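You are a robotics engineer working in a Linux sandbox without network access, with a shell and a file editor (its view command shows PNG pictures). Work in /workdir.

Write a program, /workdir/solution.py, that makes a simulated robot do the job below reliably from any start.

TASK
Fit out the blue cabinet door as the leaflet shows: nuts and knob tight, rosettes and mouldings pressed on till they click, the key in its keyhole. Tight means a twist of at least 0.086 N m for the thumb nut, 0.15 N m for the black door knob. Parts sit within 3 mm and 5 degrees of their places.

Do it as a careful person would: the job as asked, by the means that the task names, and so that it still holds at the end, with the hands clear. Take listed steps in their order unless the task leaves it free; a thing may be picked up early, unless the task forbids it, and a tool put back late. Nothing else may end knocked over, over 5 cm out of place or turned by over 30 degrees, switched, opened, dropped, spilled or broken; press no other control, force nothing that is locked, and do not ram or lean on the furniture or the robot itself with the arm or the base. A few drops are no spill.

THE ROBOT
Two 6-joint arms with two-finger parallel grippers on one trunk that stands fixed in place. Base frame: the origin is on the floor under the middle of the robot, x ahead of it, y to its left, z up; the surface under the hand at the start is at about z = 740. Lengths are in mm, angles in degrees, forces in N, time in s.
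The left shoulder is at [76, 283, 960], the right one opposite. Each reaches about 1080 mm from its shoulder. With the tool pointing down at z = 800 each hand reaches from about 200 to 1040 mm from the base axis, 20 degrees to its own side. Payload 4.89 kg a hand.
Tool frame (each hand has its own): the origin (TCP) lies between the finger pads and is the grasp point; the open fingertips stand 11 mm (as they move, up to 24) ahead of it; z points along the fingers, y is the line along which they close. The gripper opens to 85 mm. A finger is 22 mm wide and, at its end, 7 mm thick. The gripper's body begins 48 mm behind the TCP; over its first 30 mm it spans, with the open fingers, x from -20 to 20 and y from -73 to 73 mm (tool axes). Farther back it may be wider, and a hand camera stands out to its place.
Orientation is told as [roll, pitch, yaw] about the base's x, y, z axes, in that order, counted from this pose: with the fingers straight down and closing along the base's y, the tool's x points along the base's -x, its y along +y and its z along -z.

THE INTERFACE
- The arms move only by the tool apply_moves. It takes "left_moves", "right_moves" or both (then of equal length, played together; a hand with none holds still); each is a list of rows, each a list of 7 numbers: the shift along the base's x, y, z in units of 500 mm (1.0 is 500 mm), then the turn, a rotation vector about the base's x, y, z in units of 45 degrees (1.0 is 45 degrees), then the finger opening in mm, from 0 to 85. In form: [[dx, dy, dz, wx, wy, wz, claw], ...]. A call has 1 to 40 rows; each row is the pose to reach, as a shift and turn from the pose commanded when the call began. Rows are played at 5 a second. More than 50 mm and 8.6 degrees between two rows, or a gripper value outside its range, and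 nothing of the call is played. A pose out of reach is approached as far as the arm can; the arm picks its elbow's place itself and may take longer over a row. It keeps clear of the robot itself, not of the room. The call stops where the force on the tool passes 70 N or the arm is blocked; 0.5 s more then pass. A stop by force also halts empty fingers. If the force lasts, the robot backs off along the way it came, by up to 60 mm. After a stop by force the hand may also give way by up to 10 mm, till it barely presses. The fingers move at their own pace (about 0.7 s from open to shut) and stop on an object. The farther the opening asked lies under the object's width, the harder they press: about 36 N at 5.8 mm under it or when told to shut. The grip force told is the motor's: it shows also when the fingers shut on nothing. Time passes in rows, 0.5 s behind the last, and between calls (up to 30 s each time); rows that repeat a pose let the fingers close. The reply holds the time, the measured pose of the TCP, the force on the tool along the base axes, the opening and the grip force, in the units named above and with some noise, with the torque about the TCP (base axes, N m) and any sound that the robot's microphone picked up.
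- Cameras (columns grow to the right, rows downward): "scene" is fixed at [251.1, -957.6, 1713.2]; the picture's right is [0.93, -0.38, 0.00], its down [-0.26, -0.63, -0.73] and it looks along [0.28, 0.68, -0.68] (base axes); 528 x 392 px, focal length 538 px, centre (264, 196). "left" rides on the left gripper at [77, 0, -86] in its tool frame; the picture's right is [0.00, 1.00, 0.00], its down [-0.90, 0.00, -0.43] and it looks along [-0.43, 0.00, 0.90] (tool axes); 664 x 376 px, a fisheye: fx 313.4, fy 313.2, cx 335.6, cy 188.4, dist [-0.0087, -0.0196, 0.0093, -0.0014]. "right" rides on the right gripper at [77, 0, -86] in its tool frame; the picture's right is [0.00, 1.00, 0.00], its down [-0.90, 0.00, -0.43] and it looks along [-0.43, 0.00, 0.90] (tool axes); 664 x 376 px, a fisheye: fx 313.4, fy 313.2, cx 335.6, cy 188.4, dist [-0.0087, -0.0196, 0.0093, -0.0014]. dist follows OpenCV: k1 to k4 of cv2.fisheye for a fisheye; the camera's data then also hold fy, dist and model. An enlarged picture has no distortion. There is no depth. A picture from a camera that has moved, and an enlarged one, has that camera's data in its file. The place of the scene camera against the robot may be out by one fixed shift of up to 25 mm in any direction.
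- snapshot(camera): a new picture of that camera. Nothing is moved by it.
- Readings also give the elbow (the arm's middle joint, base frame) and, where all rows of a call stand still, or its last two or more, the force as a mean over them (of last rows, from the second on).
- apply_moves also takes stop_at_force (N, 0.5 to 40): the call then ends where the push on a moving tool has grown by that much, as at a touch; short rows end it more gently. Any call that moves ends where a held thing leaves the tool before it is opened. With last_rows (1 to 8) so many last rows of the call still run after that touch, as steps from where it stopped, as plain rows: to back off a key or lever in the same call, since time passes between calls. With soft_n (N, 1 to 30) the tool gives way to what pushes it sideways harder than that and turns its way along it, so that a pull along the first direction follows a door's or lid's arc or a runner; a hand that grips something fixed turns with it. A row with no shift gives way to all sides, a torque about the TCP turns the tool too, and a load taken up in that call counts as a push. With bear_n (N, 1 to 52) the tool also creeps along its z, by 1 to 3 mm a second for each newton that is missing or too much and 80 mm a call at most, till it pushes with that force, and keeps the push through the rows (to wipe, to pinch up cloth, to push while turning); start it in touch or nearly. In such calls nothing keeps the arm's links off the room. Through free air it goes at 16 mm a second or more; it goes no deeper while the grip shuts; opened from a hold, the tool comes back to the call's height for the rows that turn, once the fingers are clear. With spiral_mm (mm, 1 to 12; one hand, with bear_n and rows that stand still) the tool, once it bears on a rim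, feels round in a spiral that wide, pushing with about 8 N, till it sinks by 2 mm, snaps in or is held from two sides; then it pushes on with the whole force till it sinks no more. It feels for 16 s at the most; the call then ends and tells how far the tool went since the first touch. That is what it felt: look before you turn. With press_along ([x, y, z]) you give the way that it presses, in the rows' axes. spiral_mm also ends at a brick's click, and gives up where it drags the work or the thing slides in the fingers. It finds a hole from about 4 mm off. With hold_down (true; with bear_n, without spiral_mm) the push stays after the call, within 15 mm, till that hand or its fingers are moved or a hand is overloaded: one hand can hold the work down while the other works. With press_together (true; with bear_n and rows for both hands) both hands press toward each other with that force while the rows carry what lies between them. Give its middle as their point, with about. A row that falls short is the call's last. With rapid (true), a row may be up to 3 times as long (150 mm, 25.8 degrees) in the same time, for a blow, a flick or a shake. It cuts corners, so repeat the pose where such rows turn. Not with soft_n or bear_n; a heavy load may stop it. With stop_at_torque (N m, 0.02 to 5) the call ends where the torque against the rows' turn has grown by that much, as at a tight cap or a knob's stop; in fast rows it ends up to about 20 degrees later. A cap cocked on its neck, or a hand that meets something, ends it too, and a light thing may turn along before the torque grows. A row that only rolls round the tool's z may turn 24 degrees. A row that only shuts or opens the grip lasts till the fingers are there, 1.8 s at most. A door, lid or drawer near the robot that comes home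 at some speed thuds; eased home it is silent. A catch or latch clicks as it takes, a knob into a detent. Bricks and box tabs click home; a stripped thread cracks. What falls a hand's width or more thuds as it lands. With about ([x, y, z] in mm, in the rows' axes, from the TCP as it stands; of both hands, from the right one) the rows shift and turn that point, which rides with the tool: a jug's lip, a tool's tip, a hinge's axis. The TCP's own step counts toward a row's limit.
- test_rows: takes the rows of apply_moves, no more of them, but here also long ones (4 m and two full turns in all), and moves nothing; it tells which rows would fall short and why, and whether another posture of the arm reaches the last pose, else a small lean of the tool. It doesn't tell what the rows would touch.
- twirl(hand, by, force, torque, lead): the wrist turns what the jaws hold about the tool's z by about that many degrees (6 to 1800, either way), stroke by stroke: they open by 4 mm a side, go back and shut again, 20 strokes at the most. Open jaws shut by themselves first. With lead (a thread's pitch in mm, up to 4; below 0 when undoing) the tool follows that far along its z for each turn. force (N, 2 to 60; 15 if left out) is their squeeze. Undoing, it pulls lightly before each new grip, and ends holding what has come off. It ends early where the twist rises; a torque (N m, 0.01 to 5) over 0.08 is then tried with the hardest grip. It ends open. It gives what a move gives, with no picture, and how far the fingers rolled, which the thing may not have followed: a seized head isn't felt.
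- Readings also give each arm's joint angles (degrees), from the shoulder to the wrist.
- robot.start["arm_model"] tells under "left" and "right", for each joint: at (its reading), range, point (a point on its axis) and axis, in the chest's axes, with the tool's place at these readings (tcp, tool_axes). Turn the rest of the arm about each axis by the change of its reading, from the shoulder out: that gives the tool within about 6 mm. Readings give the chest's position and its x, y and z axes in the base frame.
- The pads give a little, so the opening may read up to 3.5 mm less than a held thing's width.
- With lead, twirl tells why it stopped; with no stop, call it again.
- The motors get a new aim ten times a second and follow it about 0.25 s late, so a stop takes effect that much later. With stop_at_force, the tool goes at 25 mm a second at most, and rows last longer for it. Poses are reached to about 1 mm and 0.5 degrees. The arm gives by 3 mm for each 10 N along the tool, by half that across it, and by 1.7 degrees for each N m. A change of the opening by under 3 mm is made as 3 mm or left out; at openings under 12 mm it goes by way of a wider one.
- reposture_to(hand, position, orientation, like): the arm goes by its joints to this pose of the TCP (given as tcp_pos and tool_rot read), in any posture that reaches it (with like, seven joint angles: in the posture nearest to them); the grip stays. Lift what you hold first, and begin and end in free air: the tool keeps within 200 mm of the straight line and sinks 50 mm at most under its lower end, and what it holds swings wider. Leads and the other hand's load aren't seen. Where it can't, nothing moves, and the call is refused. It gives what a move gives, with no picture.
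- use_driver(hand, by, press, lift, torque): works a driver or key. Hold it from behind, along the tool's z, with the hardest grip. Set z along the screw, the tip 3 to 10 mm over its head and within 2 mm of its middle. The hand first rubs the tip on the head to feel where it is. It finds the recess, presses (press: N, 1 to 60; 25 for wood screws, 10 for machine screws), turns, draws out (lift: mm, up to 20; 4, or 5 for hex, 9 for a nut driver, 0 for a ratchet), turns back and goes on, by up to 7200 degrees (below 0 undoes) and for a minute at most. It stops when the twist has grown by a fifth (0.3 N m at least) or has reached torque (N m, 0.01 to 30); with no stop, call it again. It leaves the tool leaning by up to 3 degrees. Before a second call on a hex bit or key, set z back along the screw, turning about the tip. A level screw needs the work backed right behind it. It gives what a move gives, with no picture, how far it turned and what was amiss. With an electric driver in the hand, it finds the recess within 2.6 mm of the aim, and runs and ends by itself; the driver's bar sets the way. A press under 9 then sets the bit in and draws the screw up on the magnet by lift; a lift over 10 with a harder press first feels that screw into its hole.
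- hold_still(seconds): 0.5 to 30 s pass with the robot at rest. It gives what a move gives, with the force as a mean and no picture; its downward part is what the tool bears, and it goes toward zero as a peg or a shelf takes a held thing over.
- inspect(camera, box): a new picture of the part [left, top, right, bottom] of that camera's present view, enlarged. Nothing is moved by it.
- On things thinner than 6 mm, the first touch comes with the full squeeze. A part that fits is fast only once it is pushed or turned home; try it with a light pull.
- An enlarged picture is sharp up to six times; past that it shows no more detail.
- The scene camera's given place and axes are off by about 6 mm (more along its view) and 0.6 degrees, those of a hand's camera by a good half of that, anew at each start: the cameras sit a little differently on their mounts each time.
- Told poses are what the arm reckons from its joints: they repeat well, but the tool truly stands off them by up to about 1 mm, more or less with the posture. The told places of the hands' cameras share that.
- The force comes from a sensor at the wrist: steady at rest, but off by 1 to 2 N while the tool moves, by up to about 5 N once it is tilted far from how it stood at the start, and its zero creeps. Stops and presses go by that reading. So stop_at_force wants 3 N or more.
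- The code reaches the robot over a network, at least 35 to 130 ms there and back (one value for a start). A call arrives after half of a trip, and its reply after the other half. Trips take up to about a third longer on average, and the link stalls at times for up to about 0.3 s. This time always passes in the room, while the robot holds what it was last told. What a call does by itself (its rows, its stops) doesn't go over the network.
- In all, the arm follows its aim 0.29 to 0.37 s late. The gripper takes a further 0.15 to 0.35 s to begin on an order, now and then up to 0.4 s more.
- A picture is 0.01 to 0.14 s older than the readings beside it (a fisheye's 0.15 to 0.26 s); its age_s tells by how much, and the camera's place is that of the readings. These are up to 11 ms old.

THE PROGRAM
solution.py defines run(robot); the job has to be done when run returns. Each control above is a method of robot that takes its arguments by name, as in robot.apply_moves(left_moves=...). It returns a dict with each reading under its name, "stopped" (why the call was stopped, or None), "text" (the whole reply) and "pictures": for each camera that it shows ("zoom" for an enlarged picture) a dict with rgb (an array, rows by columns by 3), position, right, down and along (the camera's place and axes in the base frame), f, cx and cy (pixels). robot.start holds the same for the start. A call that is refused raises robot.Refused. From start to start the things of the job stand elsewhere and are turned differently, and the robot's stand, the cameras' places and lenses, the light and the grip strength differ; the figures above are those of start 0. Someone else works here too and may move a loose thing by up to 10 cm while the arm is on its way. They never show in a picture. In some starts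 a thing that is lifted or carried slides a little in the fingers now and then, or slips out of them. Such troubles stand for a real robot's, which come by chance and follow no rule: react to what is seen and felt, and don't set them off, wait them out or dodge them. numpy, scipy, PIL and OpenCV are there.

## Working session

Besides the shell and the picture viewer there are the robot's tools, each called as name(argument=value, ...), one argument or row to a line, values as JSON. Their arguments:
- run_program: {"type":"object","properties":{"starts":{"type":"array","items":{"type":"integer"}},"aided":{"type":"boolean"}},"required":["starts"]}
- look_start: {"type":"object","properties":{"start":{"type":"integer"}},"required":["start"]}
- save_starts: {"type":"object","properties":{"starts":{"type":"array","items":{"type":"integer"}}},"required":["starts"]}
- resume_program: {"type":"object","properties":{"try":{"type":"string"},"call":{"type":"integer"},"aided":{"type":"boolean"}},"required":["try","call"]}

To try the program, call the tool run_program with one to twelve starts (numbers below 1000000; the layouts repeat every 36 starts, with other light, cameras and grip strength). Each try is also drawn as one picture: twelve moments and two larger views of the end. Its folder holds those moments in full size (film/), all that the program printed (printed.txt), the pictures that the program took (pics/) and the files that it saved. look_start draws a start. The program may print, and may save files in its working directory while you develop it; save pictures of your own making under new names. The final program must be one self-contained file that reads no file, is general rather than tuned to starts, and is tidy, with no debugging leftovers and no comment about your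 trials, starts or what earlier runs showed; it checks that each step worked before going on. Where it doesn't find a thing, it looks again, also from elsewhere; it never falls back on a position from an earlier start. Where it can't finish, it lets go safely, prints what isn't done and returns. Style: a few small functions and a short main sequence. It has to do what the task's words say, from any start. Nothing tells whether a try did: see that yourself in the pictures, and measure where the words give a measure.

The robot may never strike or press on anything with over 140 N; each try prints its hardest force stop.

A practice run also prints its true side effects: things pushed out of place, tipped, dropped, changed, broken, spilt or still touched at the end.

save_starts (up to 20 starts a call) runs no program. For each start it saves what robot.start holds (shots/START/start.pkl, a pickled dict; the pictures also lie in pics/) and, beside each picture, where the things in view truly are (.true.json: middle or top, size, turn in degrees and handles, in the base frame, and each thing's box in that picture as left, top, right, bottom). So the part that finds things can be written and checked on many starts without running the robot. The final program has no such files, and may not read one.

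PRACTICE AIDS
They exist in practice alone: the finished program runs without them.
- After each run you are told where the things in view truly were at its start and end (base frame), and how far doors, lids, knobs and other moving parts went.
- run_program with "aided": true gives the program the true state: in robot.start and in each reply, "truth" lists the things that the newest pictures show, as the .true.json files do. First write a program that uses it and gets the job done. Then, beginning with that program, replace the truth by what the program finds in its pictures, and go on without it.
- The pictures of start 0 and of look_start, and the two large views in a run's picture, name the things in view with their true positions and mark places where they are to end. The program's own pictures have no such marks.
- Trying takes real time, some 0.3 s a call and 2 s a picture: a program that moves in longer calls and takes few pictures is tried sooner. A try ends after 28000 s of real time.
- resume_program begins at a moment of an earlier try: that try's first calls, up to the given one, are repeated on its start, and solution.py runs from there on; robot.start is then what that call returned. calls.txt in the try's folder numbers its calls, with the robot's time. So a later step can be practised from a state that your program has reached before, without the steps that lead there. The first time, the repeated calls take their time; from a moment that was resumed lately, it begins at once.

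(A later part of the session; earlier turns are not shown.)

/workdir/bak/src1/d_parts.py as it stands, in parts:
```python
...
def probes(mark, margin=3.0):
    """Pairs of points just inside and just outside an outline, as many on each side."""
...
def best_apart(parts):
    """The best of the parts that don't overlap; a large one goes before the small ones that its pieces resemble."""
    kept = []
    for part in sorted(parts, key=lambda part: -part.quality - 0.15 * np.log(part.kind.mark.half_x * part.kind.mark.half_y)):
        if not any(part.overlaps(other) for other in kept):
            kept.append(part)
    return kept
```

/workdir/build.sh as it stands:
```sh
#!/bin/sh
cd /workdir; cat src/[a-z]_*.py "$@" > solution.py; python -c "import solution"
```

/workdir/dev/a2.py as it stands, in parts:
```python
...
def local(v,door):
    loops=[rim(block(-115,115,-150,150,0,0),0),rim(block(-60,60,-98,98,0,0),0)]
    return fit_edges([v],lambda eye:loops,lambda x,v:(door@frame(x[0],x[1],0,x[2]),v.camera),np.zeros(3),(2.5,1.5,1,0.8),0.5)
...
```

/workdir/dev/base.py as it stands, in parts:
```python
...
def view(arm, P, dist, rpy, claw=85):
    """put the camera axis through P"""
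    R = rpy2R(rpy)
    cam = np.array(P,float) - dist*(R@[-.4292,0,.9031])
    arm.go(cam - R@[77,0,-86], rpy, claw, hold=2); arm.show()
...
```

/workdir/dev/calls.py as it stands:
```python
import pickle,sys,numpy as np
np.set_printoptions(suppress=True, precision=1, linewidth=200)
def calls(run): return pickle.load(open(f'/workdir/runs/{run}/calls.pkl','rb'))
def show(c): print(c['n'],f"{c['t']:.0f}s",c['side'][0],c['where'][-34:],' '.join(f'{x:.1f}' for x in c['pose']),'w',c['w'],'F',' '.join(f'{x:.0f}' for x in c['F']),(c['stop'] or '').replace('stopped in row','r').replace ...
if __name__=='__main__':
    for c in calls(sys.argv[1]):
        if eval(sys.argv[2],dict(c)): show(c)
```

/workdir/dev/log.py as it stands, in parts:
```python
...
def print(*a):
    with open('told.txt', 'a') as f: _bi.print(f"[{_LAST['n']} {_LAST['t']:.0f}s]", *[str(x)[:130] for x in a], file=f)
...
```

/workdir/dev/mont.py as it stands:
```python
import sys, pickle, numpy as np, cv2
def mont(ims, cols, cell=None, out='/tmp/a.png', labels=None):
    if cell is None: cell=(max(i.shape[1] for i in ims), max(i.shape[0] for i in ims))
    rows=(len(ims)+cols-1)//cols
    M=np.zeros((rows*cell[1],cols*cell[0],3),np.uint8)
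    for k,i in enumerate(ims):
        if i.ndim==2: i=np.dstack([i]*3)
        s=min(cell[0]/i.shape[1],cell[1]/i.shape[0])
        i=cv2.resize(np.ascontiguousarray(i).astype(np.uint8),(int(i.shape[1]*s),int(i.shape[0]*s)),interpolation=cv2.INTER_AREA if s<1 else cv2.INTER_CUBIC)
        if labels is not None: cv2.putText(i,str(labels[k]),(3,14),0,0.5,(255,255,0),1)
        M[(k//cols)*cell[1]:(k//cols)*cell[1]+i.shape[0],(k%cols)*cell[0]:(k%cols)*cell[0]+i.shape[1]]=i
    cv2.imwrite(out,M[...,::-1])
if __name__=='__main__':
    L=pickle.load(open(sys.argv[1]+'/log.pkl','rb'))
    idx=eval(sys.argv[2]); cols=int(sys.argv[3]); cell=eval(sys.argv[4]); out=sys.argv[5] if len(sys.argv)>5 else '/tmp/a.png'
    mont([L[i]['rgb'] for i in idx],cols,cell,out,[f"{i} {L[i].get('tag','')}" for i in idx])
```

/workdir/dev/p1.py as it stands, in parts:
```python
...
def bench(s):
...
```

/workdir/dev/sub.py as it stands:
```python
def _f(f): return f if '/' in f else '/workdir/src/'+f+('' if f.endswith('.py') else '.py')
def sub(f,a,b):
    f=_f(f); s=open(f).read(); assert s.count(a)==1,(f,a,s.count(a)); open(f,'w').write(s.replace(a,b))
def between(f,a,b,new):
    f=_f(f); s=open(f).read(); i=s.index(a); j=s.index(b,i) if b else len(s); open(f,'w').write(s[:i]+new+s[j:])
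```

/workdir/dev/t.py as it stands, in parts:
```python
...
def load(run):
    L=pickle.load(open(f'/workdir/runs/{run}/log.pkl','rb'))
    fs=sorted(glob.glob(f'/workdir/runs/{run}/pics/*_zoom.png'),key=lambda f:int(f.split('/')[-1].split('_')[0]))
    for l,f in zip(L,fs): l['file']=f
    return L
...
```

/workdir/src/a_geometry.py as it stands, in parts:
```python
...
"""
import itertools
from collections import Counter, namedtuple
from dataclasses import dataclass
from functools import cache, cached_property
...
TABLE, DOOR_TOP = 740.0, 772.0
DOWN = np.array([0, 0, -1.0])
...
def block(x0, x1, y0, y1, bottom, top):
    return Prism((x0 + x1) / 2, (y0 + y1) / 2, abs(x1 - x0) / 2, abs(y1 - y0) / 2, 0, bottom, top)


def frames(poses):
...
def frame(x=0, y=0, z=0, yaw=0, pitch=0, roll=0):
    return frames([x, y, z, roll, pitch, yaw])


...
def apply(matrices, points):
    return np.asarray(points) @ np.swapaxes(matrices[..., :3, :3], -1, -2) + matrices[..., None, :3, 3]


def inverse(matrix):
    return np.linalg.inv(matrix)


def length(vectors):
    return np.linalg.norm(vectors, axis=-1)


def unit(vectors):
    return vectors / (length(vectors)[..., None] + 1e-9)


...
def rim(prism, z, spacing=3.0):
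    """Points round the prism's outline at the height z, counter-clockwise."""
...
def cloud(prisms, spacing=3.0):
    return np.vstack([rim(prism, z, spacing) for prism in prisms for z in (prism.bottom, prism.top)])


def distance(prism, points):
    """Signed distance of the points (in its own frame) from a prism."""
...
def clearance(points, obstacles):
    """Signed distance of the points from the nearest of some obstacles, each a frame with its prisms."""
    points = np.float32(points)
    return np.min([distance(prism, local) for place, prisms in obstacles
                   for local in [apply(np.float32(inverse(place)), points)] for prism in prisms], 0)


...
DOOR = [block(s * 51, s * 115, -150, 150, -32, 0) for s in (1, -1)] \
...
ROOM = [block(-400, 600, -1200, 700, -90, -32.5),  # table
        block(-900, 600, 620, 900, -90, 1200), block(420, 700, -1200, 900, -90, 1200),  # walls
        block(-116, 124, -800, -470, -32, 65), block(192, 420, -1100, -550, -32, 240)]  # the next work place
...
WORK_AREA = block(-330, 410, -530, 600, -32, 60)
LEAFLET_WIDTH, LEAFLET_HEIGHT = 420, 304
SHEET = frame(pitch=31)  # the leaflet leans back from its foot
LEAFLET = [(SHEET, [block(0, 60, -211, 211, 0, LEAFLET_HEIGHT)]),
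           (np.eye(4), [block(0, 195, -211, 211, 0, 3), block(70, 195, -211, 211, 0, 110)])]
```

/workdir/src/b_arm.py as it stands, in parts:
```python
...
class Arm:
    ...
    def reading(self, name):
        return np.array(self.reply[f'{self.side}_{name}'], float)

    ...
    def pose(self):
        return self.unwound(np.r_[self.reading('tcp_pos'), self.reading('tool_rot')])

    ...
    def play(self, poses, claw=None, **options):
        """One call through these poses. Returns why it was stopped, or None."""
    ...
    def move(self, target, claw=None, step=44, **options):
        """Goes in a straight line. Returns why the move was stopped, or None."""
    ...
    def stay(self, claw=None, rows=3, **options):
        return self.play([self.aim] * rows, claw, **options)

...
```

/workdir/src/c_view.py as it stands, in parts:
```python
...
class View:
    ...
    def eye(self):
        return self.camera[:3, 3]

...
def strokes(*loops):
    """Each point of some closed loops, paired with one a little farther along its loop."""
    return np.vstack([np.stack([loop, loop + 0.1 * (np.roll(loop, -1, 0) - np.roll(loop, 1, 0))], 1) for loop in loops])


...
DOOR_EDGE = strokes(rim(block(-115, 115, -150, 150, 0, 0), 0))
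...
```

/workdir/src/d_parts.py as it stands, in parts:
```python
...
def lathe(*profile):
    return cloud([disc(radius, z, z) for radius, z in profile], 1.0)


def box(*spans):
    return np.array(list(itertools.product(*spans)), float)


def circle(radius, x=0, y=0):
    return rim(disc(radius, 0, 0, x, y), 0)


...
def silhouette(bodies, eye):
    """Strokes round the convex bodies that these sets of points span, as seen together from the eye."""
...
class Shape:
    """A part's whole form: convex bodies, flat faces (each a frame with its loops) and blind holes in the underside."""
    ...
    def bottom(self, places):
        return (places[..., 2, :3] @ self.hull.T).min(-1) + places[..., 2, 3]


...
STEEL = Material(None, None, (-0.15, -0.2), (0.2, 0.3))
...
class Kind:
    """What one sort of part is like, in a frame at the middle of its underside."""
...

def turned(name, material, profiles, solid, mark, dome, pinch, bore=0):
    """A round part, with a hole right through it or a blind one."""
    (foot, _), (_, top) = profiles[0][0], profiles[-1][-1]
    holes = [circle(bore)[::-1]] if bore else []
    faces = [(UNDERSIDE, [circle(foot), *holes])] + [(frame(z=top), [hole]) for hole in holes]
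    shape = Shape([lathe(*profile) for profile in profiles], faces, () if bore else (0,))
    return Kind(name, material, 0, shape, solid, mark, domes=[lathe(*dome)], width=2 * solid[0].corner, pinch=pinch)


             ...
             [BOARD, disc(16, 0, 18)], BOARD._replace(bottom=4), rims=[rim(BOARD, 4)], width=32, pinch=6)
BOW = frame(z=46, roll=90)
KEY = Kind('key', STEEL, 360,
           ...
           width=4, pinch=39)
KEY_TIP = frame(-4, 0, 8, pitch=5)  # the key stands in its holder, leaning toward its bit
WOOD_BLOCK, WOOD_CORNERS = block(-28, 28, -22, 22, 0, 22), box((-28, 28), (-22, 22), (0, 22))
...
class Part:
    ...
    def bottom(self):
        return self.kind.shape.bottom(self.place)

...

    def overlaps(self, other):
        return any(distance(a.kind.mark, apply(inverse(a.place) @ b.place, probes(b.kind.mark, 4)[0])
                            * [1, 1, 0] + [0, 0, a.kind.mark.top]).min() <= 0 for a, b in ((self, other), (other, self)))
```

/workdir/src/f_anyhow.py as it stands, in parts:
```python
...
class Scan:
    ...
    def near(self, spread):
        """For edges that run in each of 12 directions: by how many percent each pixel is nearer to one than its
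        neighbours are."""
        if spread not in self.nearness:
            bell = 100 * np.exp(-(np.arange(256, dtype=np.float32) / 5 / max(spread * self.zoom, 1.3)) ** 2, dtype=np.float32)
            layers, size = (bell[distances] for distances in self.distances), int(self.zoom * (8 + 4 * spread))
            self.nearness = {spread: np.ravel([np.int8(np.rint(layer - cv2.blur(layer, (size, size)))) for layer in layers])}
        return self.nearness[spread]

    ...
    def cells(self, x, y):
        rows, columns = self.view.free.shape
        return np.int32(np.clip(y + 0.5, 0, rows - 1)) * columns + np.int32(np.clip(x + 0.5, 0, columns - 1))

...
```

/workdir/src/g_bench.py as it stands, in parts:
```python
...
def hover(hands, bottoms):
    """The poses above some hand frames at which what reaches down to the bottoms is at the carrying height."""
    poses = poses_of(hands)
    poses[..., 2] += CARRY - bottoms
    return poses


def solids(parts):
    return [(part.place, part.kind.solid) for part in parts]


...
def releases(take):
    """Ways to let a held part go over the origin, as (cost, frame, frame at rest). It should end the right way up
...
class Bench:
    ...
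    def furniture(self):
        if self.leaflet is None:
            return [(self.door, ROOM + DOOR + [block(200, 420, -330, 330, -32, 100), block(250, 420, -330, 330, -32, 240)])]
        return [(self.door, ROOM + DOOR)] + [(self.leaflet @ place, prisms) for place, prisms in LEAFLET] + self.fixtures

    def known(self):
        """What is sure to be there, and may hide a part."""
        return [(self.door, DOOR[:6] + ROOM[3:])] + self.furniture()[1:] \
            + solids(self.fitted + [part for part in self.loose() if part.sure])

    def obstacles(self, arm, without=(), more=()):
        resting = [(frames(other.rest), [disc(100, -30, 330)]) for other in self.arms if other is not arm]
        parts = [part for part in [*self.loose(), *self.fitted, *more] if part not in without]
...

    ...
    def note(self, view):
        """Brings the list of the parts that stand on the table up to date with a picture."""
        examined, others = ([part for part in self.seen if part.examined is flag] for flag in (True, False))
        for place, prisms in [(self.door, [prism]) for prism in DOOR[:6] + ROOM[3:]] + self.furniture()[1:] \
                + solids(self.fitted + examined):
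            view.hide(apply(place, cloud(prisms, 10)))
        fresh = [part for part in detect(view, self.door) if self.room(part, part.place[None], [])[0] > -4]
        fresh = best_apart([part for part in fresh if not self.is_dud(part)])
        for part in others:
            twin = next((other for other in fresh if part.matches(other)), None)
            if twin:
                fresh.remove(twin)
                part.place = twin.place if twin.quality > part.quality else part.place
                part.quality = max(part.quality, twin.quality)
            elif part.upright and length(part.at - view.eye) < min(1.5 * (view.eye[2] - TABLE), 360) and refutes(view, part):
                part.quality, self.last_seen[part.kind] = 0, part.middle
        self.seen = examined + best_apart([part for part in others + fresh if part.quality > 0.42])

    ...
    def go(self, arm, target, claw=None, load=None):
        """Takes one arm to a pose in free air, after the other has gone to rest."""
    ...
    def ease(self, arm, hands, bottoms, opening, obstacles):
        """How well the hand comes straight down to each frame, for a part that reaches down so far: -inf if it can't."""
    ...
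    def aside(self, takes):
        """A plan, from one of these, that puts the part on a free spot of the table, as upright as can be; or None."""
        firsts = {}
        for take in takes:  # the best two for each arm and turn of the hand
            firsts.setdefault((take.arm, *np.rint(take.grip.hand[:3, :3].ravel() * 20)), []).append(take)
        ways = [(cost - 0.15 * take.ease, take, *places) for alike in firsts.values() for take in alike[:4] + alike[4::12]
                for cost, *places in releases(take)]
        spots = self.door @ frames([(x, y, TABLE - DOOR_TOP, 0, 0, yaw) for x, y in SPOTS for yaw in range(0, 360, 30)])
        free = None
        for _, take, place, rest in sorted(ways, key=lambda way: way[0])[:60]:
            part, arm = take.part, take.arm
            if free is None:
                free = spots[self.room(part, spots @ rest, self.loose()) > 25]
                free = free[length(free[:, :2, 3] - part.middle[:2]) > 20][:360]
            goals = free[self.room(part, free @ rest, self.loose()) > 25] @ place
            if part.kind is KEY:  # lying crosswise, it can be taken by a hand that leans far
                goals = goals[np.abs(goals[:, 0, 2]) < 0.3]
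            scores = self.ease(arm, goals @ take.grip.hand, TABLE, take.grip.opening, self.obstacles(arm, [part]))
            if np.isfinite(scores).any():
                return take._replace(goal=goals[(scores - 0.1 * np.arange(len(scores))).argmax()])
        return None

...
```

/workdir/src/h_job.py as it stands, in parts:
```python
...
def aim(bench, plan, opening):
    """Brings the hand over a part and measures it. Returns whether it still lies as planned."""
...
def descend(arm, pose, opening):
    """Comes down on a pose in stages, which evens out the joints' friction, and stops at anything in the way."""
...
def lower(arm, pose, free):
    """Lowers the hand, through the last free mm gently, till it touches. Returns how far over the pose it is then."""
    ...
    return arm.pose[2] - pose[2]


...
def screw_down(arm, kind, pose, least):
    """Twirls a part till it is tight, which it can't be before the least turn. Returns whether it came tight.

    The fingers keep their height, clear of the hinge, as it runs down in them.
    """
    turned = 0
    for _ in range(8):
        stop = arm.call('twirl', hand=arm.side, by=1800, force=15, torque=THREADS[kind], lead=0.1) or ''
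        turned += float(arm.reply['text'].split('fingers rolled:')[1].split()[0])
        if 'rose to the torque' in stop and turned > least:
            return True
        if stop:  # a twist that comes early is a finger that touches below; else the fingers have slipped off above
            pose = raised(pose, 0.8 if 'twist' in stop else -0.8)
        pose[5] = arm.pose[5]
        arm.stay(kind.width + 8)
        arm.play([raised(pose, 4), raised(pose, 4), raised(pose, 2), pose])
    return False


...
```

View /workdir/runs/027_start39/film.png

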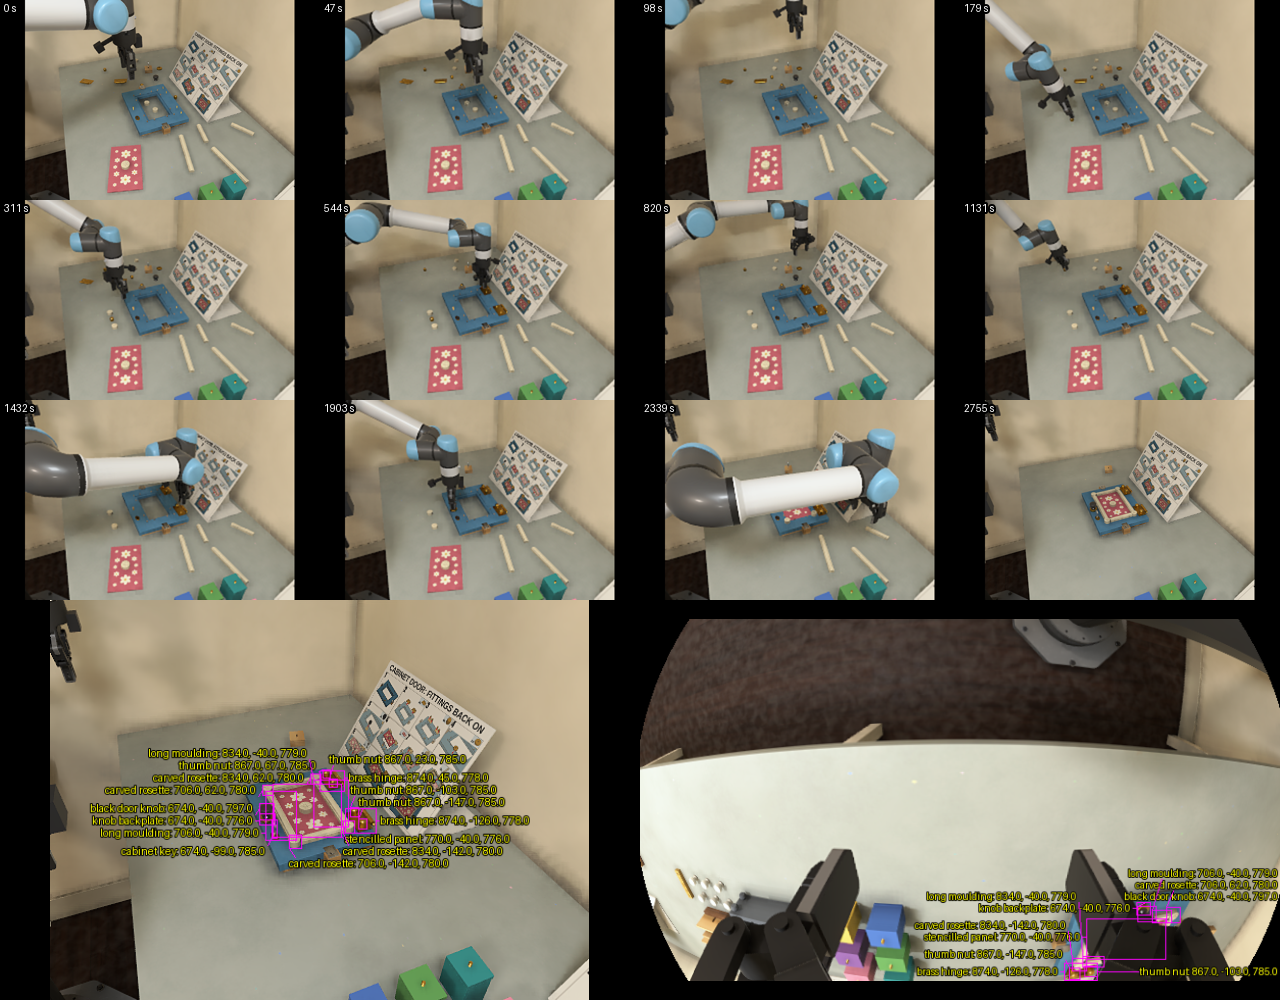

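```bash
cd /workdir; sed -n '200,204p' runs/027_start48/calls.txt | cut -c1-260; grep -c . runs/027_start48/calls.txt; grep -i -m3 "twirl" runs/027_start48/calls.txt | cut -c1-300; grep -i -m2 "snap\b\|click" runs/027_start48/calls.txt | cut -c1-300; cat > dev/chk.py <<'E'
import sys,glob,cv2,numpy as np
from calls import calls
from mont import mont
runs=sorted(glob.glob(f'/workdir/runs/{sys.argv[1]}_start*'),key=lambda r:int(r.split('start')[-1]))
ims=[]
for r in runs:
    n=r.split('/')[-1]
    try:
        C=calls(n)
        snaps=[c['step'] for c in C if any('snap' in e for e in c['extra'])]
        tw=[(c['step'],'T' if 'rose to the torque' in (c['stop'] or '') else (c['stop'] or '-')[:12]) for c in C if c['name']=='twirl']
        other={e[:60] for c in C for e in c['extra'] if 'sound' in e.lower() or 'heard' in e.lower()}
        print(n,'clicks',snaps,'tight',[s for s,t in tw if t=='T'],'odd',[x for x in tw if x[1] not in 'T-'],'maxF',max(np.abs(c['F']).max() for c in C if 'F' in c), other if len(sys.argv)>2 else '')
    except FileNotFoundError: pass
    im=cv2.imread(sorted(glob.glob(r+'/film/*.png'))[-1])[...,::-1]
    b=(im[...,2].astype(int)-im[...,0]>45); b[300:]=0; b[:110]=0; b[:,450:]=0; b[:,:150]=0
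    y,x=np.median(np.argwhere(b),0).astype(int)
    ims.append(cv2.resize(im[y-60:y+60,x-75:x+75],None,fx=2.6,fy=2.6,interpolation=cv2.INTER_CUBIC))
mont(ims,4,(390,312),labels=[r.split('start')[-1] for r in runs])
E
cd dev; python chk.py 027 x
```

```text
200 772.3 s twirl
201 773.5 s apply_moves
202 774.6 s apply_moves
203 777.7 s apply_moves
204 778.6 s apply_moves
537
143 290.8 s twirl
146 354.4 s twirl
149 391.4 s twirl
027_start37 clicks [9, 10, 11, 12, 13, 14, 15, 16] tight [2, 3, 4, 5, 7] odd [] maxF 35.2 {'heard: snap'}
027_start38 clicks [9, 10, 11, 12, 13, 14, 15, 16] tight [2, 3, 4, 5, 7] odd [] maxF 34.9 {'heard: snap'}
027_start39 clicks [9, 10, 11, 12, 13, 14, 15, 16] tight [2, 3, 4, 5, 7] odd [] maxF 35.4 {'heard: snap'}
027_start41 clicks [9, 10, 11, 12, 13, 14, 15, 16] tight [2, 3, 4, 5, 7] odd [] maxF 35.9 {'heard: snap'}
027_start42 clicks [9, 10, 11, 12, 13, 14, 15, 16] tight [2, 3, 4, 5, 7] odd [] maxF 36.5 {'heard: snap'}
027_start45 clicks [9, 10, 11, 12, 13, 14, 15, 16] tight [2, 3, 4, 5, 7] odd [] maxF 35.3 {'heard: snap'}
027_start47 clicks [9, 10, 11, 12, 13, 14, 15, 16] tight [2, 3, 4, 5, 7] odd [] maxF 36.5 {'heard: snap'}
027_start48 clicks [9, 10, 11, 12, 13, 14, 15, 16] tight [2, 3, 4, 5, 7] odd [] maxF 35.3 {'heard: snap'}
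027_start50 clicks [9, 10, 11, 12, 13, 14, 15, 16] tight [2, 3, 4, 5, 7] odd [] maxF 36.9 {'heard: snap'}
027_start51 clicks [9, 10, 11, 12, 13, 14, 15, 16] tight [2, 3, 4, 5, 7] odd [] maxF 36.6 {'heard: snap'}
027_start54 clicks [9, 10, 11, 12, 13, 14, 15, 16] tight [2, 3, 4, 5, 7] odd [] maxF 35.6 {'heard: snap'}
027_start55 clicks [9, 10, 11, 12, 13, 14, 15, 16] tight [2, 3, 4, 5, 7] odd [] maxF 34.6 {'heard: snap'}
```

View /tmp/a.png

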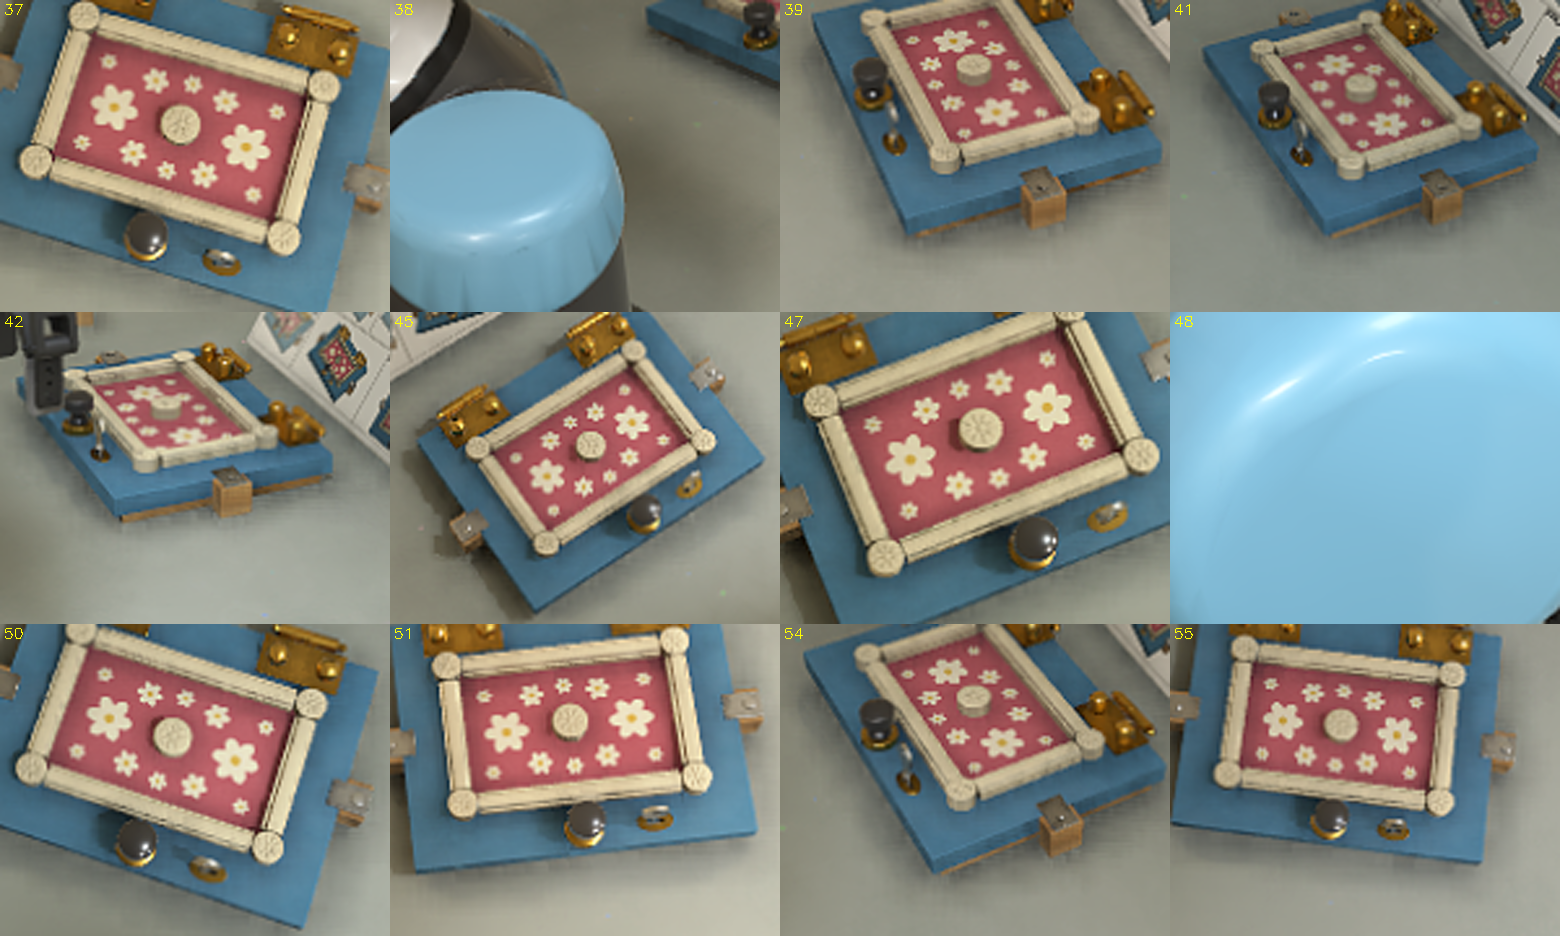

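```bash
cd /workdir; rm -rf bak/src3; cp -r src bak/src3; awk 'length>120 {print FILENAME":"FNR": "$0}' src/*.py; cat dev/drop.py | head -8; python -m pyflakes --version; python -m pycodestyle --version
```

```text
src/b_arm.py:30:     joints += [(6, *(1 - share) * (end + (25, 51)) + share * np.array([56, 72]), 10 + 5 * share) for share in (0, 0.5, 1)]
src/b_arm.py:93:         spare = np.minimum.reduce([808 - span, span - 200, out - 40, 172 - roll, 400 * (0.87 - np.abs((up * left).sum(1)))])
src/b_arm.py:155:             middle = np.clip(middle + 313 * unit(local[:2]) * np.arccos(unit(local)[2]), half, 2 * middle - half - [8, 0])
src/c_view.py:125:         slopes, misses, trust = np.vstack(slopes), np.concatenate(misses), np.clip(np.concatenate(strengths) - 0.2, 0, 1)
src/c_view.py:154: DOOR_EDGES = np.vstack([DOOR_EDGE, strokes(rim(block(-60, 60, -98, 98, 0, 0), 0), rim(block(-51, 51, -89, 89, 0, 0), -5))])
src/d_parts.py:72:             edges = np.vstack([silhouette(self.bodies, eye)] + [apply(face, strokes(*loops)) for face, loops in self.faces
src/d_parts.py:206:            Shape([lathe((1.2, 0), (3, 2), (2.8, 35)), lathe((3, 22), (4.2, 24), (3, 26)), box((0, 11), (-1.5, 1.5), (3, 11)),
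src/d_parts.py:208:                  [(BOW @ frame(z=2 * s, yaw=0, pitch=90 - 90 * s), [circle(12), circle(3.5, 0, 3.5)[::-2]]) for s in (1, -1)]),
src/d_parts.py:268:                             * [1, 1, 0] + [0, 0, a.kind.mark.top]).min() <= 0 for a, b in ((self, other), (other, self)))
src/e_upright.py:36:         inner, outer = (((cells + pad) @ stride)[:, None] + np.int64(np.rint(apply(frame(yaw=yaw), points)[:, :2] / scale))
src/e_upright.py:84:     pixels = view.pixels(apply(part.place, [inner - mark.bottom * DOWN, inner - mark.top * DOWN, outer, outer - mark.top * DOWN]))
src/e_upright.py:113:     for part in sorted(parts, key=lambda part: -part.quality - 0.15 * np.log(part.kind.mark.half_x * part.kind.mark.half_y)):
src/f_anyhow.py:26:             bell = 100 * np.exp(-(np.arange(256, dtype=np.float32) / 5 / max(spread * self.zoom, 1.3)) ** 2, dtype=np.float32)
src/f_anyhow.py:28:             self.nearness = {spread: np.ravel([np.int8(np.rint(layer - cv2.blur(layer, (size, size)))) for layer in layers])}
src/f_anyhow.py:59:         merit = self.near(spread)[way * len(self.cover) + cells] - self.foreign[self.cells(x + dy * inward, y - dx * inward)]
src/f_anyhow.py:92:     """Frames at random in which a part might lie within the radius of a point: on the table, the door or other parts."""
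src/f_anyhow.py:129:     turns = [(0, 0, 0, roll, pitch, yaw) for roll in (0, 90, 180, 270) for pitch, yaw in ((0, 0), (0, 180), (90, 0), (-90, 0))]
src/g_bench.py:10: RELEASES = frames([(0, 0, 0, roll, pitch, 0) for roll in (0, 45, -45) for pitch in np.arange(-80, 81, 2.5 + roll ** 2 / 160)])
src/g_bench.py:69:             return [(self.door, ROOM + DOOR + [block(200, 420, -330, 330, -32, 100), block(250, 420, -330, 330, -32, 240)])]
src/g_bench.py:70:         return [(self.door, ROOM + DOOR)] + [(self.leaflet @ place, prisms) for place, prisms in LEAFLET] + self.fixtures
src/g_bench.py:99:             elif part.upright and length(part.at - view.eye) < min(1.5 * (view.eye[2] - TABLE), 360) and refutes(view, part):
src/g_bench.py:167:         """How well the hand comes straight down to each frame, for a part that reaches down so far: -inf if it can't."""
src/g_bench.py:171:             gaps = np.min([arm.gaps(low[ok] + share * (high - low)[ok], opening, obstacles) for share in (0, 0.3, 1)], 0)
src/g_bench.py:230:         ways = [(cost - 0.15 * take.ease, take, *places) for alike in firsts.values() for take in alike[:4] + alike[4::12]
src/g_bench.py:255:             scores = np.min([self.ease(arm, frame(*shift - shifts[0]) @ tips, part.bottom, 0, self.obstacles(arm, [part]))
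src/g_bench.py:273:             behind = np.array([-5, far / 2 - 5, far - 5])[:, None] * along  # so that the fingers hook a crest if they slide
src/h_job.py:68:     bench.seen = [other for other in bench.seen if other.sure or clearance([other.middle], solids([found]))[0] > 8] + [found]
src/h_job.py:162:     bench.go(arm, hover(plan.goal @ hand, kind.shape.bottom(plan.goal)), load=apply(inverse(hand), cloud(kind.solid, 12)))


_carry, _rng = carry, []
def carry(bench, plan, height):
    if not _rng: _rng.append(np.random.default_rng(int(abs(plan.part.at[0] * 1000))))
    rng, arm, kind = _rng[0], plan.arm, plan.part.kind
    if _sys._getframe(1).f_code.co_name != 'install' or rng.random() > {NUT: 0.15, ROSETTE: 0.15, KEY: 0.6}.get(kind, 0.28) * (0.3 if bench.setbacks else 1):
        return _carry(bench, plan, height)
python3.13: No module named pyflakes
python3.13: No module named pycodestyle
```

```bash
cd /workdir/dev; python - <<'E'
from sub import *
sub('b_arm', """    joints += [(6, *(1 - share) * (end + (25, 51)) + share * np.array([56, 72]), 10 + 5 * share) for share in (0, 0.5, 1)]
""", """    joints += list(np.linspace((6, *end + (25, 51), 10), (6, 56, 72, 15), 3))
""")
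sub('b_arm', """        spare = np.minimum.reduce([808 - span, span - 200, out - 40, 172 - roll, 400 * (0.87 - np.abs((up * left).sum(1)))])
""", """        sideways = np.abs((up * left).sum(1))
        spare = np.minimum.reduce([808 - span, span - 200, out - 40, 172 - roll, 400 * (0.87 - sideways)])
""")
sub('b_arm', """            middle = np.clip(middle + 313 * unit(local[:2]) * np.arccos(unit(local)[2]), half, 2 * middle - half - [8, 0])
""", """            off_axis = 313 * unit(local[:2]) * np.arccos(unit(local)[2])
            middle = np.clip(middle + off_axis, half, 2 * middle - half - [8, 0])
""")
sub('c_view', """        slopes, misses, trust = np.vstack(slopes), np.concatenate(misses), np.clip(np.concatenate(strengths) - 0.2, 0, 1)
        change = np.zeros(len(values))
""", """        slopes, misses = np.vstack(slopes), np.concatenate(misses)
        trust, change = np.clip(np.concatenate(strengths) - 0.2, 0, 1), np.zeros(len(values))
""")
sub('c_view', """DOOR_EDGES = np.vstack([DOOR_EDGE, strokes(rim(block(-60, 60, -98, 98, 0, 0), 0), rim(block(-51, 51, -89, 89, 0, 0), -5))])
""", """WINDOW_EDGES = strokes(rim(block(-60, 60, -98, 98, 0, 0), 0), rim(block(-51, 51, -89, 89, 0, 0), -5))
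DOOR_EDGES = np.vstack([DOOR_EDGE, WINDOW_EDGES])
""")
sub('d_parts', """            edges = np.vstack([silhouette(self.bodies, eye)] + [apply(face, strokes(*loops)) for face, loops in self.faces
                                                                if unit(eye - face[:3, 3]) @ face[:3, 2] > 0.25])
""", """            facing = [(face, loops) for face, loops in self.faces if unit(eye - face[:3, 3]) @ face[:3, 2] > 0.25]
            edges = np.vstack([silhouette(self.bodies, eye)] + [apply(face, strokes(*loops)) for face, loops in facing])
""")
between('d_parts', "BOW = frame(z=46, roll=90)", "KEY_TIP =", "KEY = key()\n")
sub('d_parts', """def turned(name,""", """def key():
    bow = frame(z=46, roll=90)
    bodies = [lathe((1.2, 0), (3, 2), (2.8, 35)), lathe((3, 22), (4.2, 24), (3, 26)),  # shaft and collar
              box((0, 11), (-1.5, 1.5), (3, 11)), apply(bow, lathe((12, -2), (12, 2)))]  # bit and bow
    faces = [(bow @ frame(z=2 * s, pitch=90 - 90 * s), [circle(12), circle(3.5, 0, 3.5)[::-2]]) for s in (1, -1)]
    solid = [block(-3, 3, -3, 3, 0, 34), block(0, 11, -2, 2, 3, 11), block(-12, 12, -2, 2, 34, 58)]
    return Kind('key', STEEL, 360, Shape(bodies, faces), solid, width=4, pinch=39)


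def turned(name,""")
between('d_parts', "    def overlaps(self, other):", None, '''    def covers(self, other):
        """Whether, seen from above, some of the other's outline lies inside this one's."""
        outline = apply(inverse(self.place) @ other.place, probes(other.kind.mark, 4)[0])
        outline[:, 2] = self.kind.mark.top
        return distance(self.kind.mark, outline).min() <= 0
''')
sub('e_upright', """        inner, outer = (((cells + pad) @ stride)[:, None] + np.int64(np.rint(apply(frame(yaw=yaw), points)[:, :2] / scale))
                        @ stride for points in probes(mark))
""", """        offsets = np.int64(np.rint(apply(frame(yaw=yaw), probes(mark))[..., :2] / scale)) @ stride
        inner, outer = ((cells + pad) @ stride)[:, None] + offsets[:, None]
""")
sub('e_upright', """    pixels = view.pixels(apply(part.place, [inner - mark.bottom * DOWN, inner - mark.top * DOWN, outer, outer - mark.top * DOWN]))
""", """    points = [inner - mark.bottom * DOWN, inner - mark.top * DOWN, outer, outer - mark.top * DOWN]
    pixels = view.pixels(apply(part.place, points))
""")
between('e_upright', "    kept = []\n", None, '''    def merit(part):
        return part.quality + 0.15 * np.log(part.kind.mark.half_x * part.kind.mark.half_y)

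    kept = []
    for part in sorted(parts, key=merit, reverse=True):
        if not any(part.covers(other) or other.covers(part) for other in kept):
            kept.append(part)
    return kept
''')
between('f_anyhow', "            bell = 100", "        return self.nearness[spread]", '''            bell = np.float32(100 * np.exp(-(np.arange(256) / 5 / max(spread * self.zoom, 1.3)) ** 2))
            layers, size = (bell[distances] for distances in self.distances), int(self.zoom * (8 + 4 * spread))
            excess = [np.int8(np.rint(layer - cv2.blur(layer, (size, size)))) for layer in layers]
            self.nearness = {spread: np.ravel(excess)}
''')
sub('f_anyhow', """        merit = self.near(spread)[way * len(self.cover) + cells] - self.foreign[self.cells(x + dy * inward, y - dx * inward)]
""", """        inside = self.cells(x + dy * inward, y - dx * inward)
        merit = self.near(spread)[way * len(self.cover) + cells] - self.foreign[inside]
""")
sub('f_anyhow', "Frames at random in which a part might lie within the radius of a point: on the table, the door or other parts.", "Random frames in which a part might lie within the radius of a point: on the table, the door or other parts.")
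sub('f_anyhow', """    turns = [(0, 0, 0, roll, pitch, yaw) for roll in (0, 90, 180, 270) for pitch, yaw in ((0, 0), (0, 180), (90, 0), (-90, 0))]
""", """    turns = [(0, 0, 0, roll, *way) for roll in (0, 90, 180, 270) for way in ((0, 0), (0, 180), (90, 0), (-90, 0))]
""")
sub('g_bench', """RELEASES = frames([(0, 0, 0, roll, pitch, 0) for roll in (0, 45, -45) for pitch in np.arange(-80, 81, 2.5 + roll ** 2 / 160)])
""", """RELEASES = frames([(0, 0, 0, roll, pitch, 0) for roll, step in ((0, 2.5), (45, 15), (-45, 15))
                   for pitch in np.arange(-80, 81, step)])  # the hand's turns at which it may let go
""")
between('g_bench', "        if self.leaflet is None:", "    def known(self):", '''        if self.leaflet is None:
            return [(self.door, ROOM + DOOR + LEAFLET_AREA)]
        leaflet = [(self.leaflet @ place, prisms) for place, prisms in LEAFLET]
        return [(self.door, ROOM + DOOR)] + leaflet + self.fixtures

''')
sub('a_geometry', """LEAFLET_WIDTH, LEAFLET_HEIGHT""", """LEAFLET_AREA = [block(200, 420, -330, 330, -32, 100), block(250, 420, -330, 330, -32, 240)]  # shunned till it is seen
LEAFLET_WIDTH, LEAFLET_HEIGHT""")
sub('g_bench', """        for part in others:
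            twin = next(""", """        near = min(1.5 * (view.eye[2] - TABLE), 360)
        for part in others:
            twin = next(""")
sub('g_bench', "length(part.at - view.eye) < min(1.5 * (view.eye[2] - TABLE), 360) and", "length(part.at - view.eye) < near and")
sub('g_bench', "How well the hand comes straight down to each frame, for a part that reaches down so far: -inf if it can't.", "How well the hand comes straight down to each frame, with a part that ends at the bottoms; or -inf.")
sub('g_bench', """            gaps = np.min([arm.gaps(low[ok] + share * (high - low)[ok], opening, obstacles) for share in (0, 0.3, 1)], 0)
""", """            way = [low[ok] + share * (high - low)[ok] for share in (0, 0.3, 1)]
            gaps = np.min([arm.gaps(poses, opening, obstacles) for poses in way], 0)
""")
sub('g_bench', """        firsts = {}
        for take in takes:  # the best two for each arm and turn of the hand
            firsts.setdefault((take.arm, *np.rint(take.grip.hand[:3, :3].ravel() * 20)), []).append(take)
        ways = [(cost - 0.15 * take.ease, take, *places) for alike in firsts.values() for take in alike[:4] + alike[4::12]
                for cost, *places in releases(take)]
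""", """        groups = {}
        for take in takes:  # by arm and turn of the hand
            groups.setdefault((take.arm, *np.rint(take.grip.hand[:3, :3].ravel() * 20)), []).append(take)
        choice = [take for alike in groups.values() for take in alike[:4] + alike[4::12]]
        ways = [(cost - 0.15 * take.ease, take, *places) for take in choice for cost, *places in releases(take)]
""")
sub('g_bench', """            scores = np.min([self.ease(arm, frame(*shift - shifts[0]) @ tips, part.bottom, 0, self.obstacles(arm, [part]))
                             for shift in shifts], 0)
""", """            obstacles = self.obstacles(arm, [part])
            scores = np.min([self.ease(arm, frame(*shift - shifts[0]) @ tips, part.bottom, 0, obstacles)
                             for shift in shifts], 0)
""")
sub('g_bench', "  # so that the fingers hook a crest if they slide", "  # sliding fingers then hook on a crest")
sub('h_job', """    bench.seen = [other for other in bench.seen if other.sure or clearance([other.middle], solids([found]))[0] > 8] + [found]
""", """    bench.seen = [other for other in bench.seen if other.sure or clearance([other.middle], solids([found]))[0] > 8]
    bench.seen.append(found)
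""")
sub('h_job', """    bench.go(arm, hover(plan.goal @ hand, kind.shape.bottom(plan.goal)), load=apply(inverse(hand), cloud(kind.solid, 12)))
""", """    load = apply(inverse(hand), cloud(kind.solid, 12))
    bench.go(arm, hover(plan.goal @ hand, kind.shape.bottom(plan.goal)), load=load)
""")
sub('h_job', """        turned += float(arm.reply['text'].split('fingers rolled:')[1].split()[0])
""", """        turned += sum(map(float, re.findall(r'fingers rolled: *(-?[\\d.]+)', arm.reply['text'])))
""")
sub('a_geometry', "import itertools\n", "import itertools\nimport re\n")
E
cd ..;  awk 'length>120 {print FILENAME":"FNR": "$0}' src/*.py; python - <<'E'
import pickle
C=pickle.load(open('/workdir/runs/027_start48/calls.pkl','rb'))
for c in C:
    if c['name']=='twirl': print(c['step'],c['stop'],c['extra'],c['M'])
E
sed -n '/^HINGE, SHORT/,/^UPRIGHT/p' src/d_parts.py
```

```text
2 None ['fingers rolled: 1020.0', 'strokes: 7'] [0.03, -0.01, 0.0]
2 None ['fingers rolled: 900.0', 'strokes: 6'] [0.04, -0.03, 0.02]
2 the twist at the wrist rose to the torque asked for ['fingers rolled: 230.0', 'strokes: 4', 'stopped: the twist at the wrist rose to the torque asked for'] [0.01, -0.04, 0.01]
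3 None ['fingers rolled: 1020.0', 'strokes: 7'] [0.08, -0.03, 0.02]
3 None ['fingers rolled: 900.0', 'strokes: 6'] [0.04, -0.06, 0.0]
3 the twist at the wrist rose to the torque asked for ['fingers rolled: 236.0', 'strokes: 4', 'stopped: the twist at the wrist rose to the torque asked for'] [0.0, -0.04, 0.0]
4 None ['fingers rolled: 1080.0', 'strokes: 7'] [-0.2, -0.01, 0.0]
4 None ['fingers rolled: 900.0', 'strokes: 6'] [-0.15, -0.01, 0.01]
4 the twist at the wrist rose to the torque asked for ['fingers rolled: 182.0', 'strokes: 4', 'stopped: the twist at the wrist rose to the torque asked for'] [-0.14, 0.0, 0.01]
5 None ['fingers rolled: 1080.0', 'strokes: 7'] [-0.19, -0.04, -0.02]
5 None ['fingers rolled: 900.0', 'strokes: 6'] [-0.25, 0.04, -0.01]
5 the twist at the wrist rose to the torque asked for ['fingers rolled: 182.0', 'strokes: 4', 'stopped: the twist at the wrist rose to the torque asked for'] [-0.22, -0.02, -0.01]
7 None ['fingers rolled: 1080.0', 'strokes: 7'] [-0.21, -0.02, 0.0]
7 None ['fingers rolled: 900.0', 'strokes: 6'] [-0.25, -0.02, 0.01]
7 the twist at the wrist rose to the torque asked for ['fingers rolled: 182.0', 'strokes: 4', 'stopped: the twist at the wrist rose to the torque asked for'] [-0.2, 0.01, 0.0]
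HINGE, SHORT, LONG = hinge(), moulding('short moulding', 50, 30), moulding('long moulding', 88, 60)
NUT = turned('thumb nut', BRASS, [((8.2, 0), (9, 3), (9, 14), (5.5, 18), (0.1, 20))],
             [disc(9, 0, 15), disc(6, 0, 20)], disc(9, 3, 12), ((8.3, 6), (9, 12), (5.5, 17), (2, 20)), 5.4)
PLATE = turned('backplate', BRASS, [((17, 0), (17, 6.5), (14, 8), (3.5, 9))],
               [disc(17, 0, 9)], disc(17, 2, 7), ((17, 0), (17, 6.5), (14, 8)), 1.5, bore=3.5)
KNOB = turned('knob', BLACK, [((11, 0), (11, 3), (7, 6)), ((7, 6), (7, 11)),
                              ((7, 11), (16, 18), (16, 26), (15, 28), (8, 31.3), (0.1, 32))],
              [disc(16, 0, 32)], disc(15, 22, 27), ((15, 23), (15, 27), (8, 31.5)), 13)
ROSETTE = turned('rosette', CREAM, [((13, 0), (13, 14), (3, 15.5))],
                 [disc(13, 0, 16)], disc(13, 14, 14), ((13, 0), (13, 14)), 3)
BOARD = block(-97.5, 97.5, -59.5, 59.5, 0, 4)
PANEL = Kind('panel', RED, 180, Shape([box((-97.5, 97.5), (-59.5, 59.5), (0, 4)), lathe((16, 4), (16, 16))]),
             [BOARD, disc(16, 0, 18)], BOARD._replace(bottom=4), rims=[rim(BOARD, 4)], width=32, pinch=6)
KEY = key()
KEY_TIP = frame(-4, 0, 8, pitch=5)  # the key stands in its holder, leaning toward its bit
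WOOD_BLOCK, WOOD_CORNERS = block(-28, 28, -22, 22, 0, 22), box((-28, 28), (-22, 22), (0, 22))
HOLDER = Kind('key holder', WOOD, 180, Shape([WOOD_CORNERS]),
              [WOOD_BLOCK, block(-12, 12, -4, 4, 0, 66)], WOOD_BLOCK._replace(bottom=22), domes=[WOOD_CORNERS])
UPRIGHT_KINDS = [HINGE, NUT, PLATE, KNOB, PANEL, ROSETTE, SHORT, LONG, HOLDER]
```

```bash
cd /workdir/dev; python calls.py 027_start48 "(step in (2,3,4,5,7) and 'set_on' in where and stop) or (step==7 and 'release' in where)" | cut -c1-140; cat > torquetest.py <<'E'


def run(robot):
    np.set_printoptions(suppress=True)
    arm = Arm(robot, 'left')
    for name, x, y, z, w in POSES:
        arm.move(np.r_[arm.pose[:2], 870, 0, 0, arm.pose[5]])
        arm.move(np.array([x, y, 870, 0, 0, 0.]), w + 8)
        descend(arm, np.array([x, y, z, 0, 0, 0.]), w + 8)
        arm.stay(0); arm.stay(0)
        zero, home, out = arm.reading('moment')[2], arm.aim.copy(), []
        for turn in SIGN * np.arange(1, 15) * 0.6:
            arm.play([home + [0, 0, 0, 0, 0, turn]] * 3)
            out.append(round(arm.reading('moment')[2] - zero, 2))
        print(name, arm.width, *out)
        arm.stay(w + 8)
        SIGN_ = 1
    arm.move(np.r_[arm.pose[:2], 870, 0, 0, arm.pose[5]])
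E
```

```text
142 228s r expr>/advance/install/set_on/lower 717.4 117.5 809.5 -0.1 -0.3 0.0 w 17.5 F -0 -0 1 r 8 (right hand): TOUCH 
167 416s r expr>/advance/install/set_on/lower 718.3 73.6 809.2 0.0 -0.2 0.1 w 18.2 F 0 0 1 r 9 (right hand): TOUCH 
193 610s l expr>/advance/install/set_on/lower 718.5 -53.1 809.5 0.1 0.0 -0.1 w 17.5 F -0 1 0 r 9 (left hand): TOUCH 
218 798s l expr>/advance/install/set_on/lower 718.6 -97.2 809.5 0.1 0.0 0.3 w 17.5 F 0 1 0 r 9 (left hand): TOUCH 
261 1016s l expr>/advance/install/set_on/lower 524.7 10.2 823.5 0.0 0.2 0.3 w 32.0 F 0 2 -0 r 7 (left hand): TOUCH 
269 1191s l dvance/install/release/let_go/stay 524.1 10.2 823.5 -0.4 0.3 -14.5 w 38.3 F -0 2 -1  
270 1192s l dvance/install/release/let_go/lift 524.0 10.2 857.8 -0.4 0.3 -14.5 w 38.3 F -0 2 -0  
```

```bash
cd /workdir; sed -i '1i SIGN = 1\nPOSES = [("knob", 524.3, 10.2, 819.5, 32), ("nut", 718.5, -53.1, 809.0, 18), ("nut", 718.6, -97.2, 809.0, 18), ("nut", 718.4, 73.3, 809.0, 18), ("nut", 718.2, 117.3, 809.0, 18)]' dev/torquetest.py; ./build.sh dev/torquetest.py
```

```text
(no output)
```

resume_program(
  try="027_start48",
  call=270,
)

```text
start 48: the program ran to its end; ended at 1350 s after 116 calls; force stops 0; side effects: none; picture: runs/028_start48/film.png
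truly, at the start (base frame, mm): brass hinge middle [453.0, 293.0, 746.0], turned 6.0 degrees; brass hinge middle [884.0, 379.0, 746.0], turned -79.0 degrees; knob backplate middle [480.0, 446.0, 744.0], turned 137.0 degrees; stencilled panel middle [512.0, -307.0, 749.0], turned 91.0 degrees; cabinet key middle [667.0, 416.0, 777.0], turned -74.0 degrees; thumb nut middle [405.0, 98.0, 750.0], turned 34.0 degrees; thumb nut middle [643.0, -15.0, 750.0], turned -69.0 degrees; thumb nut middle [594.0, 275.0, 750.0], turned -56.0 degrees; thumb nut middle [433.0, 229.0, 750.0], turned -104.0 degrees; black door knob middle [705.0, 213.0, 756.0], turned 68.0 degrees; carved rosette middle [697.0, 308.0, 748.0], turned -110.0 degrees; carved rosette middle [582.0, 323.0, 748.0], turned 122.0 degrees; carved rosette middle [645.0, 525.0, 748.0], turned -4.0 degrees; carved rosette middle [463.0, 104.0, 748.0], turned 170.0 degrees; long moulding middle [436.0, -66.0, 746.0], turned -83.0 degrees; long moulding middle [923.0, -260.0, 746.0], turned 101.0 degrees
truly, at the end (base frame, mm): brass hinge middle [724.0, 95.0, 778.0], turned -90.0 degrees; brass hinge middle [724.0, -75.0, 778.0], turned -90.0 degrees; knob backplate middle [523.0, 10.0, 776.0], turned 137.0 degrees; stencilled panel middle [512.0, -307.0, 749.0], turned 91.0 degrees; cabinet key middle [667.0, 416.0, 777.0], turned -74.0 degrees; thumb nut middle [717.0, 117.0, 785.0], turned 31.0 degrees; thumb nut middle [717.0, 73.0, 785.0], turned -79.0 degrees; thumb nut middle [717.0, -53.0, 785.0], turned -63.0 degrees; thumb nut middle [717.0, -97.0, 785.0], turned -110.0 degrees; black door knob middle [524.0, 10.0, 797.0], turned 59.0 degrees; carved rosette middle [697.0, 308.0, 748.0], turned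 -110.0 degrees; carved rosette middle [582.0, 323.0, 748.0], turned 122.0 degrees; carved rosette middle [645.0, 525.0, 748.0], turned -4.0 degrees; carved rosette middle [463.0, 104.0, 748.0], turned 170.0 degrees; long moulding middle [436.0, -66.0, 746.0], turned -83.0 degrees; long moulding middle [923.0, -260.0, 746.0], turned 101.0 degrees
knob 31.7 -0.18 -0.19 -0.17 -0.14 -0.12 -0.16 -0.17 -0.11 -0.15 -0.13 -0.12 -0.1 -0.09 -0.1
nut 18.2 -0.12 -0.11 -0.12 -0.11 -0.1 -0.08 -0.1 -0.07 -0.08 -0.05 -0.09 -0.08 -0.08 -0.08
nut 18.2 -0.04 -0.08 -0.04 -0.05 -0.03 -0.06 -0.03 -0.03 -0.04 -0.02 -0.03 -0.03 -0.01 -0.03
nut 18.2 -0.07 -0.05 -0.05 -0.06 -0.06 -0.06 -0.03 -0.06 -0.05 -0.04 -0.02 -0.02 -0.04 0.02
nut 18.2 -0.08 -0.05 -0.07 -0.06 -0.03 -0.04 -0.05 -0.05 -0.04 -0.02 -0.02 -0.03 -0.04 -0.05
```

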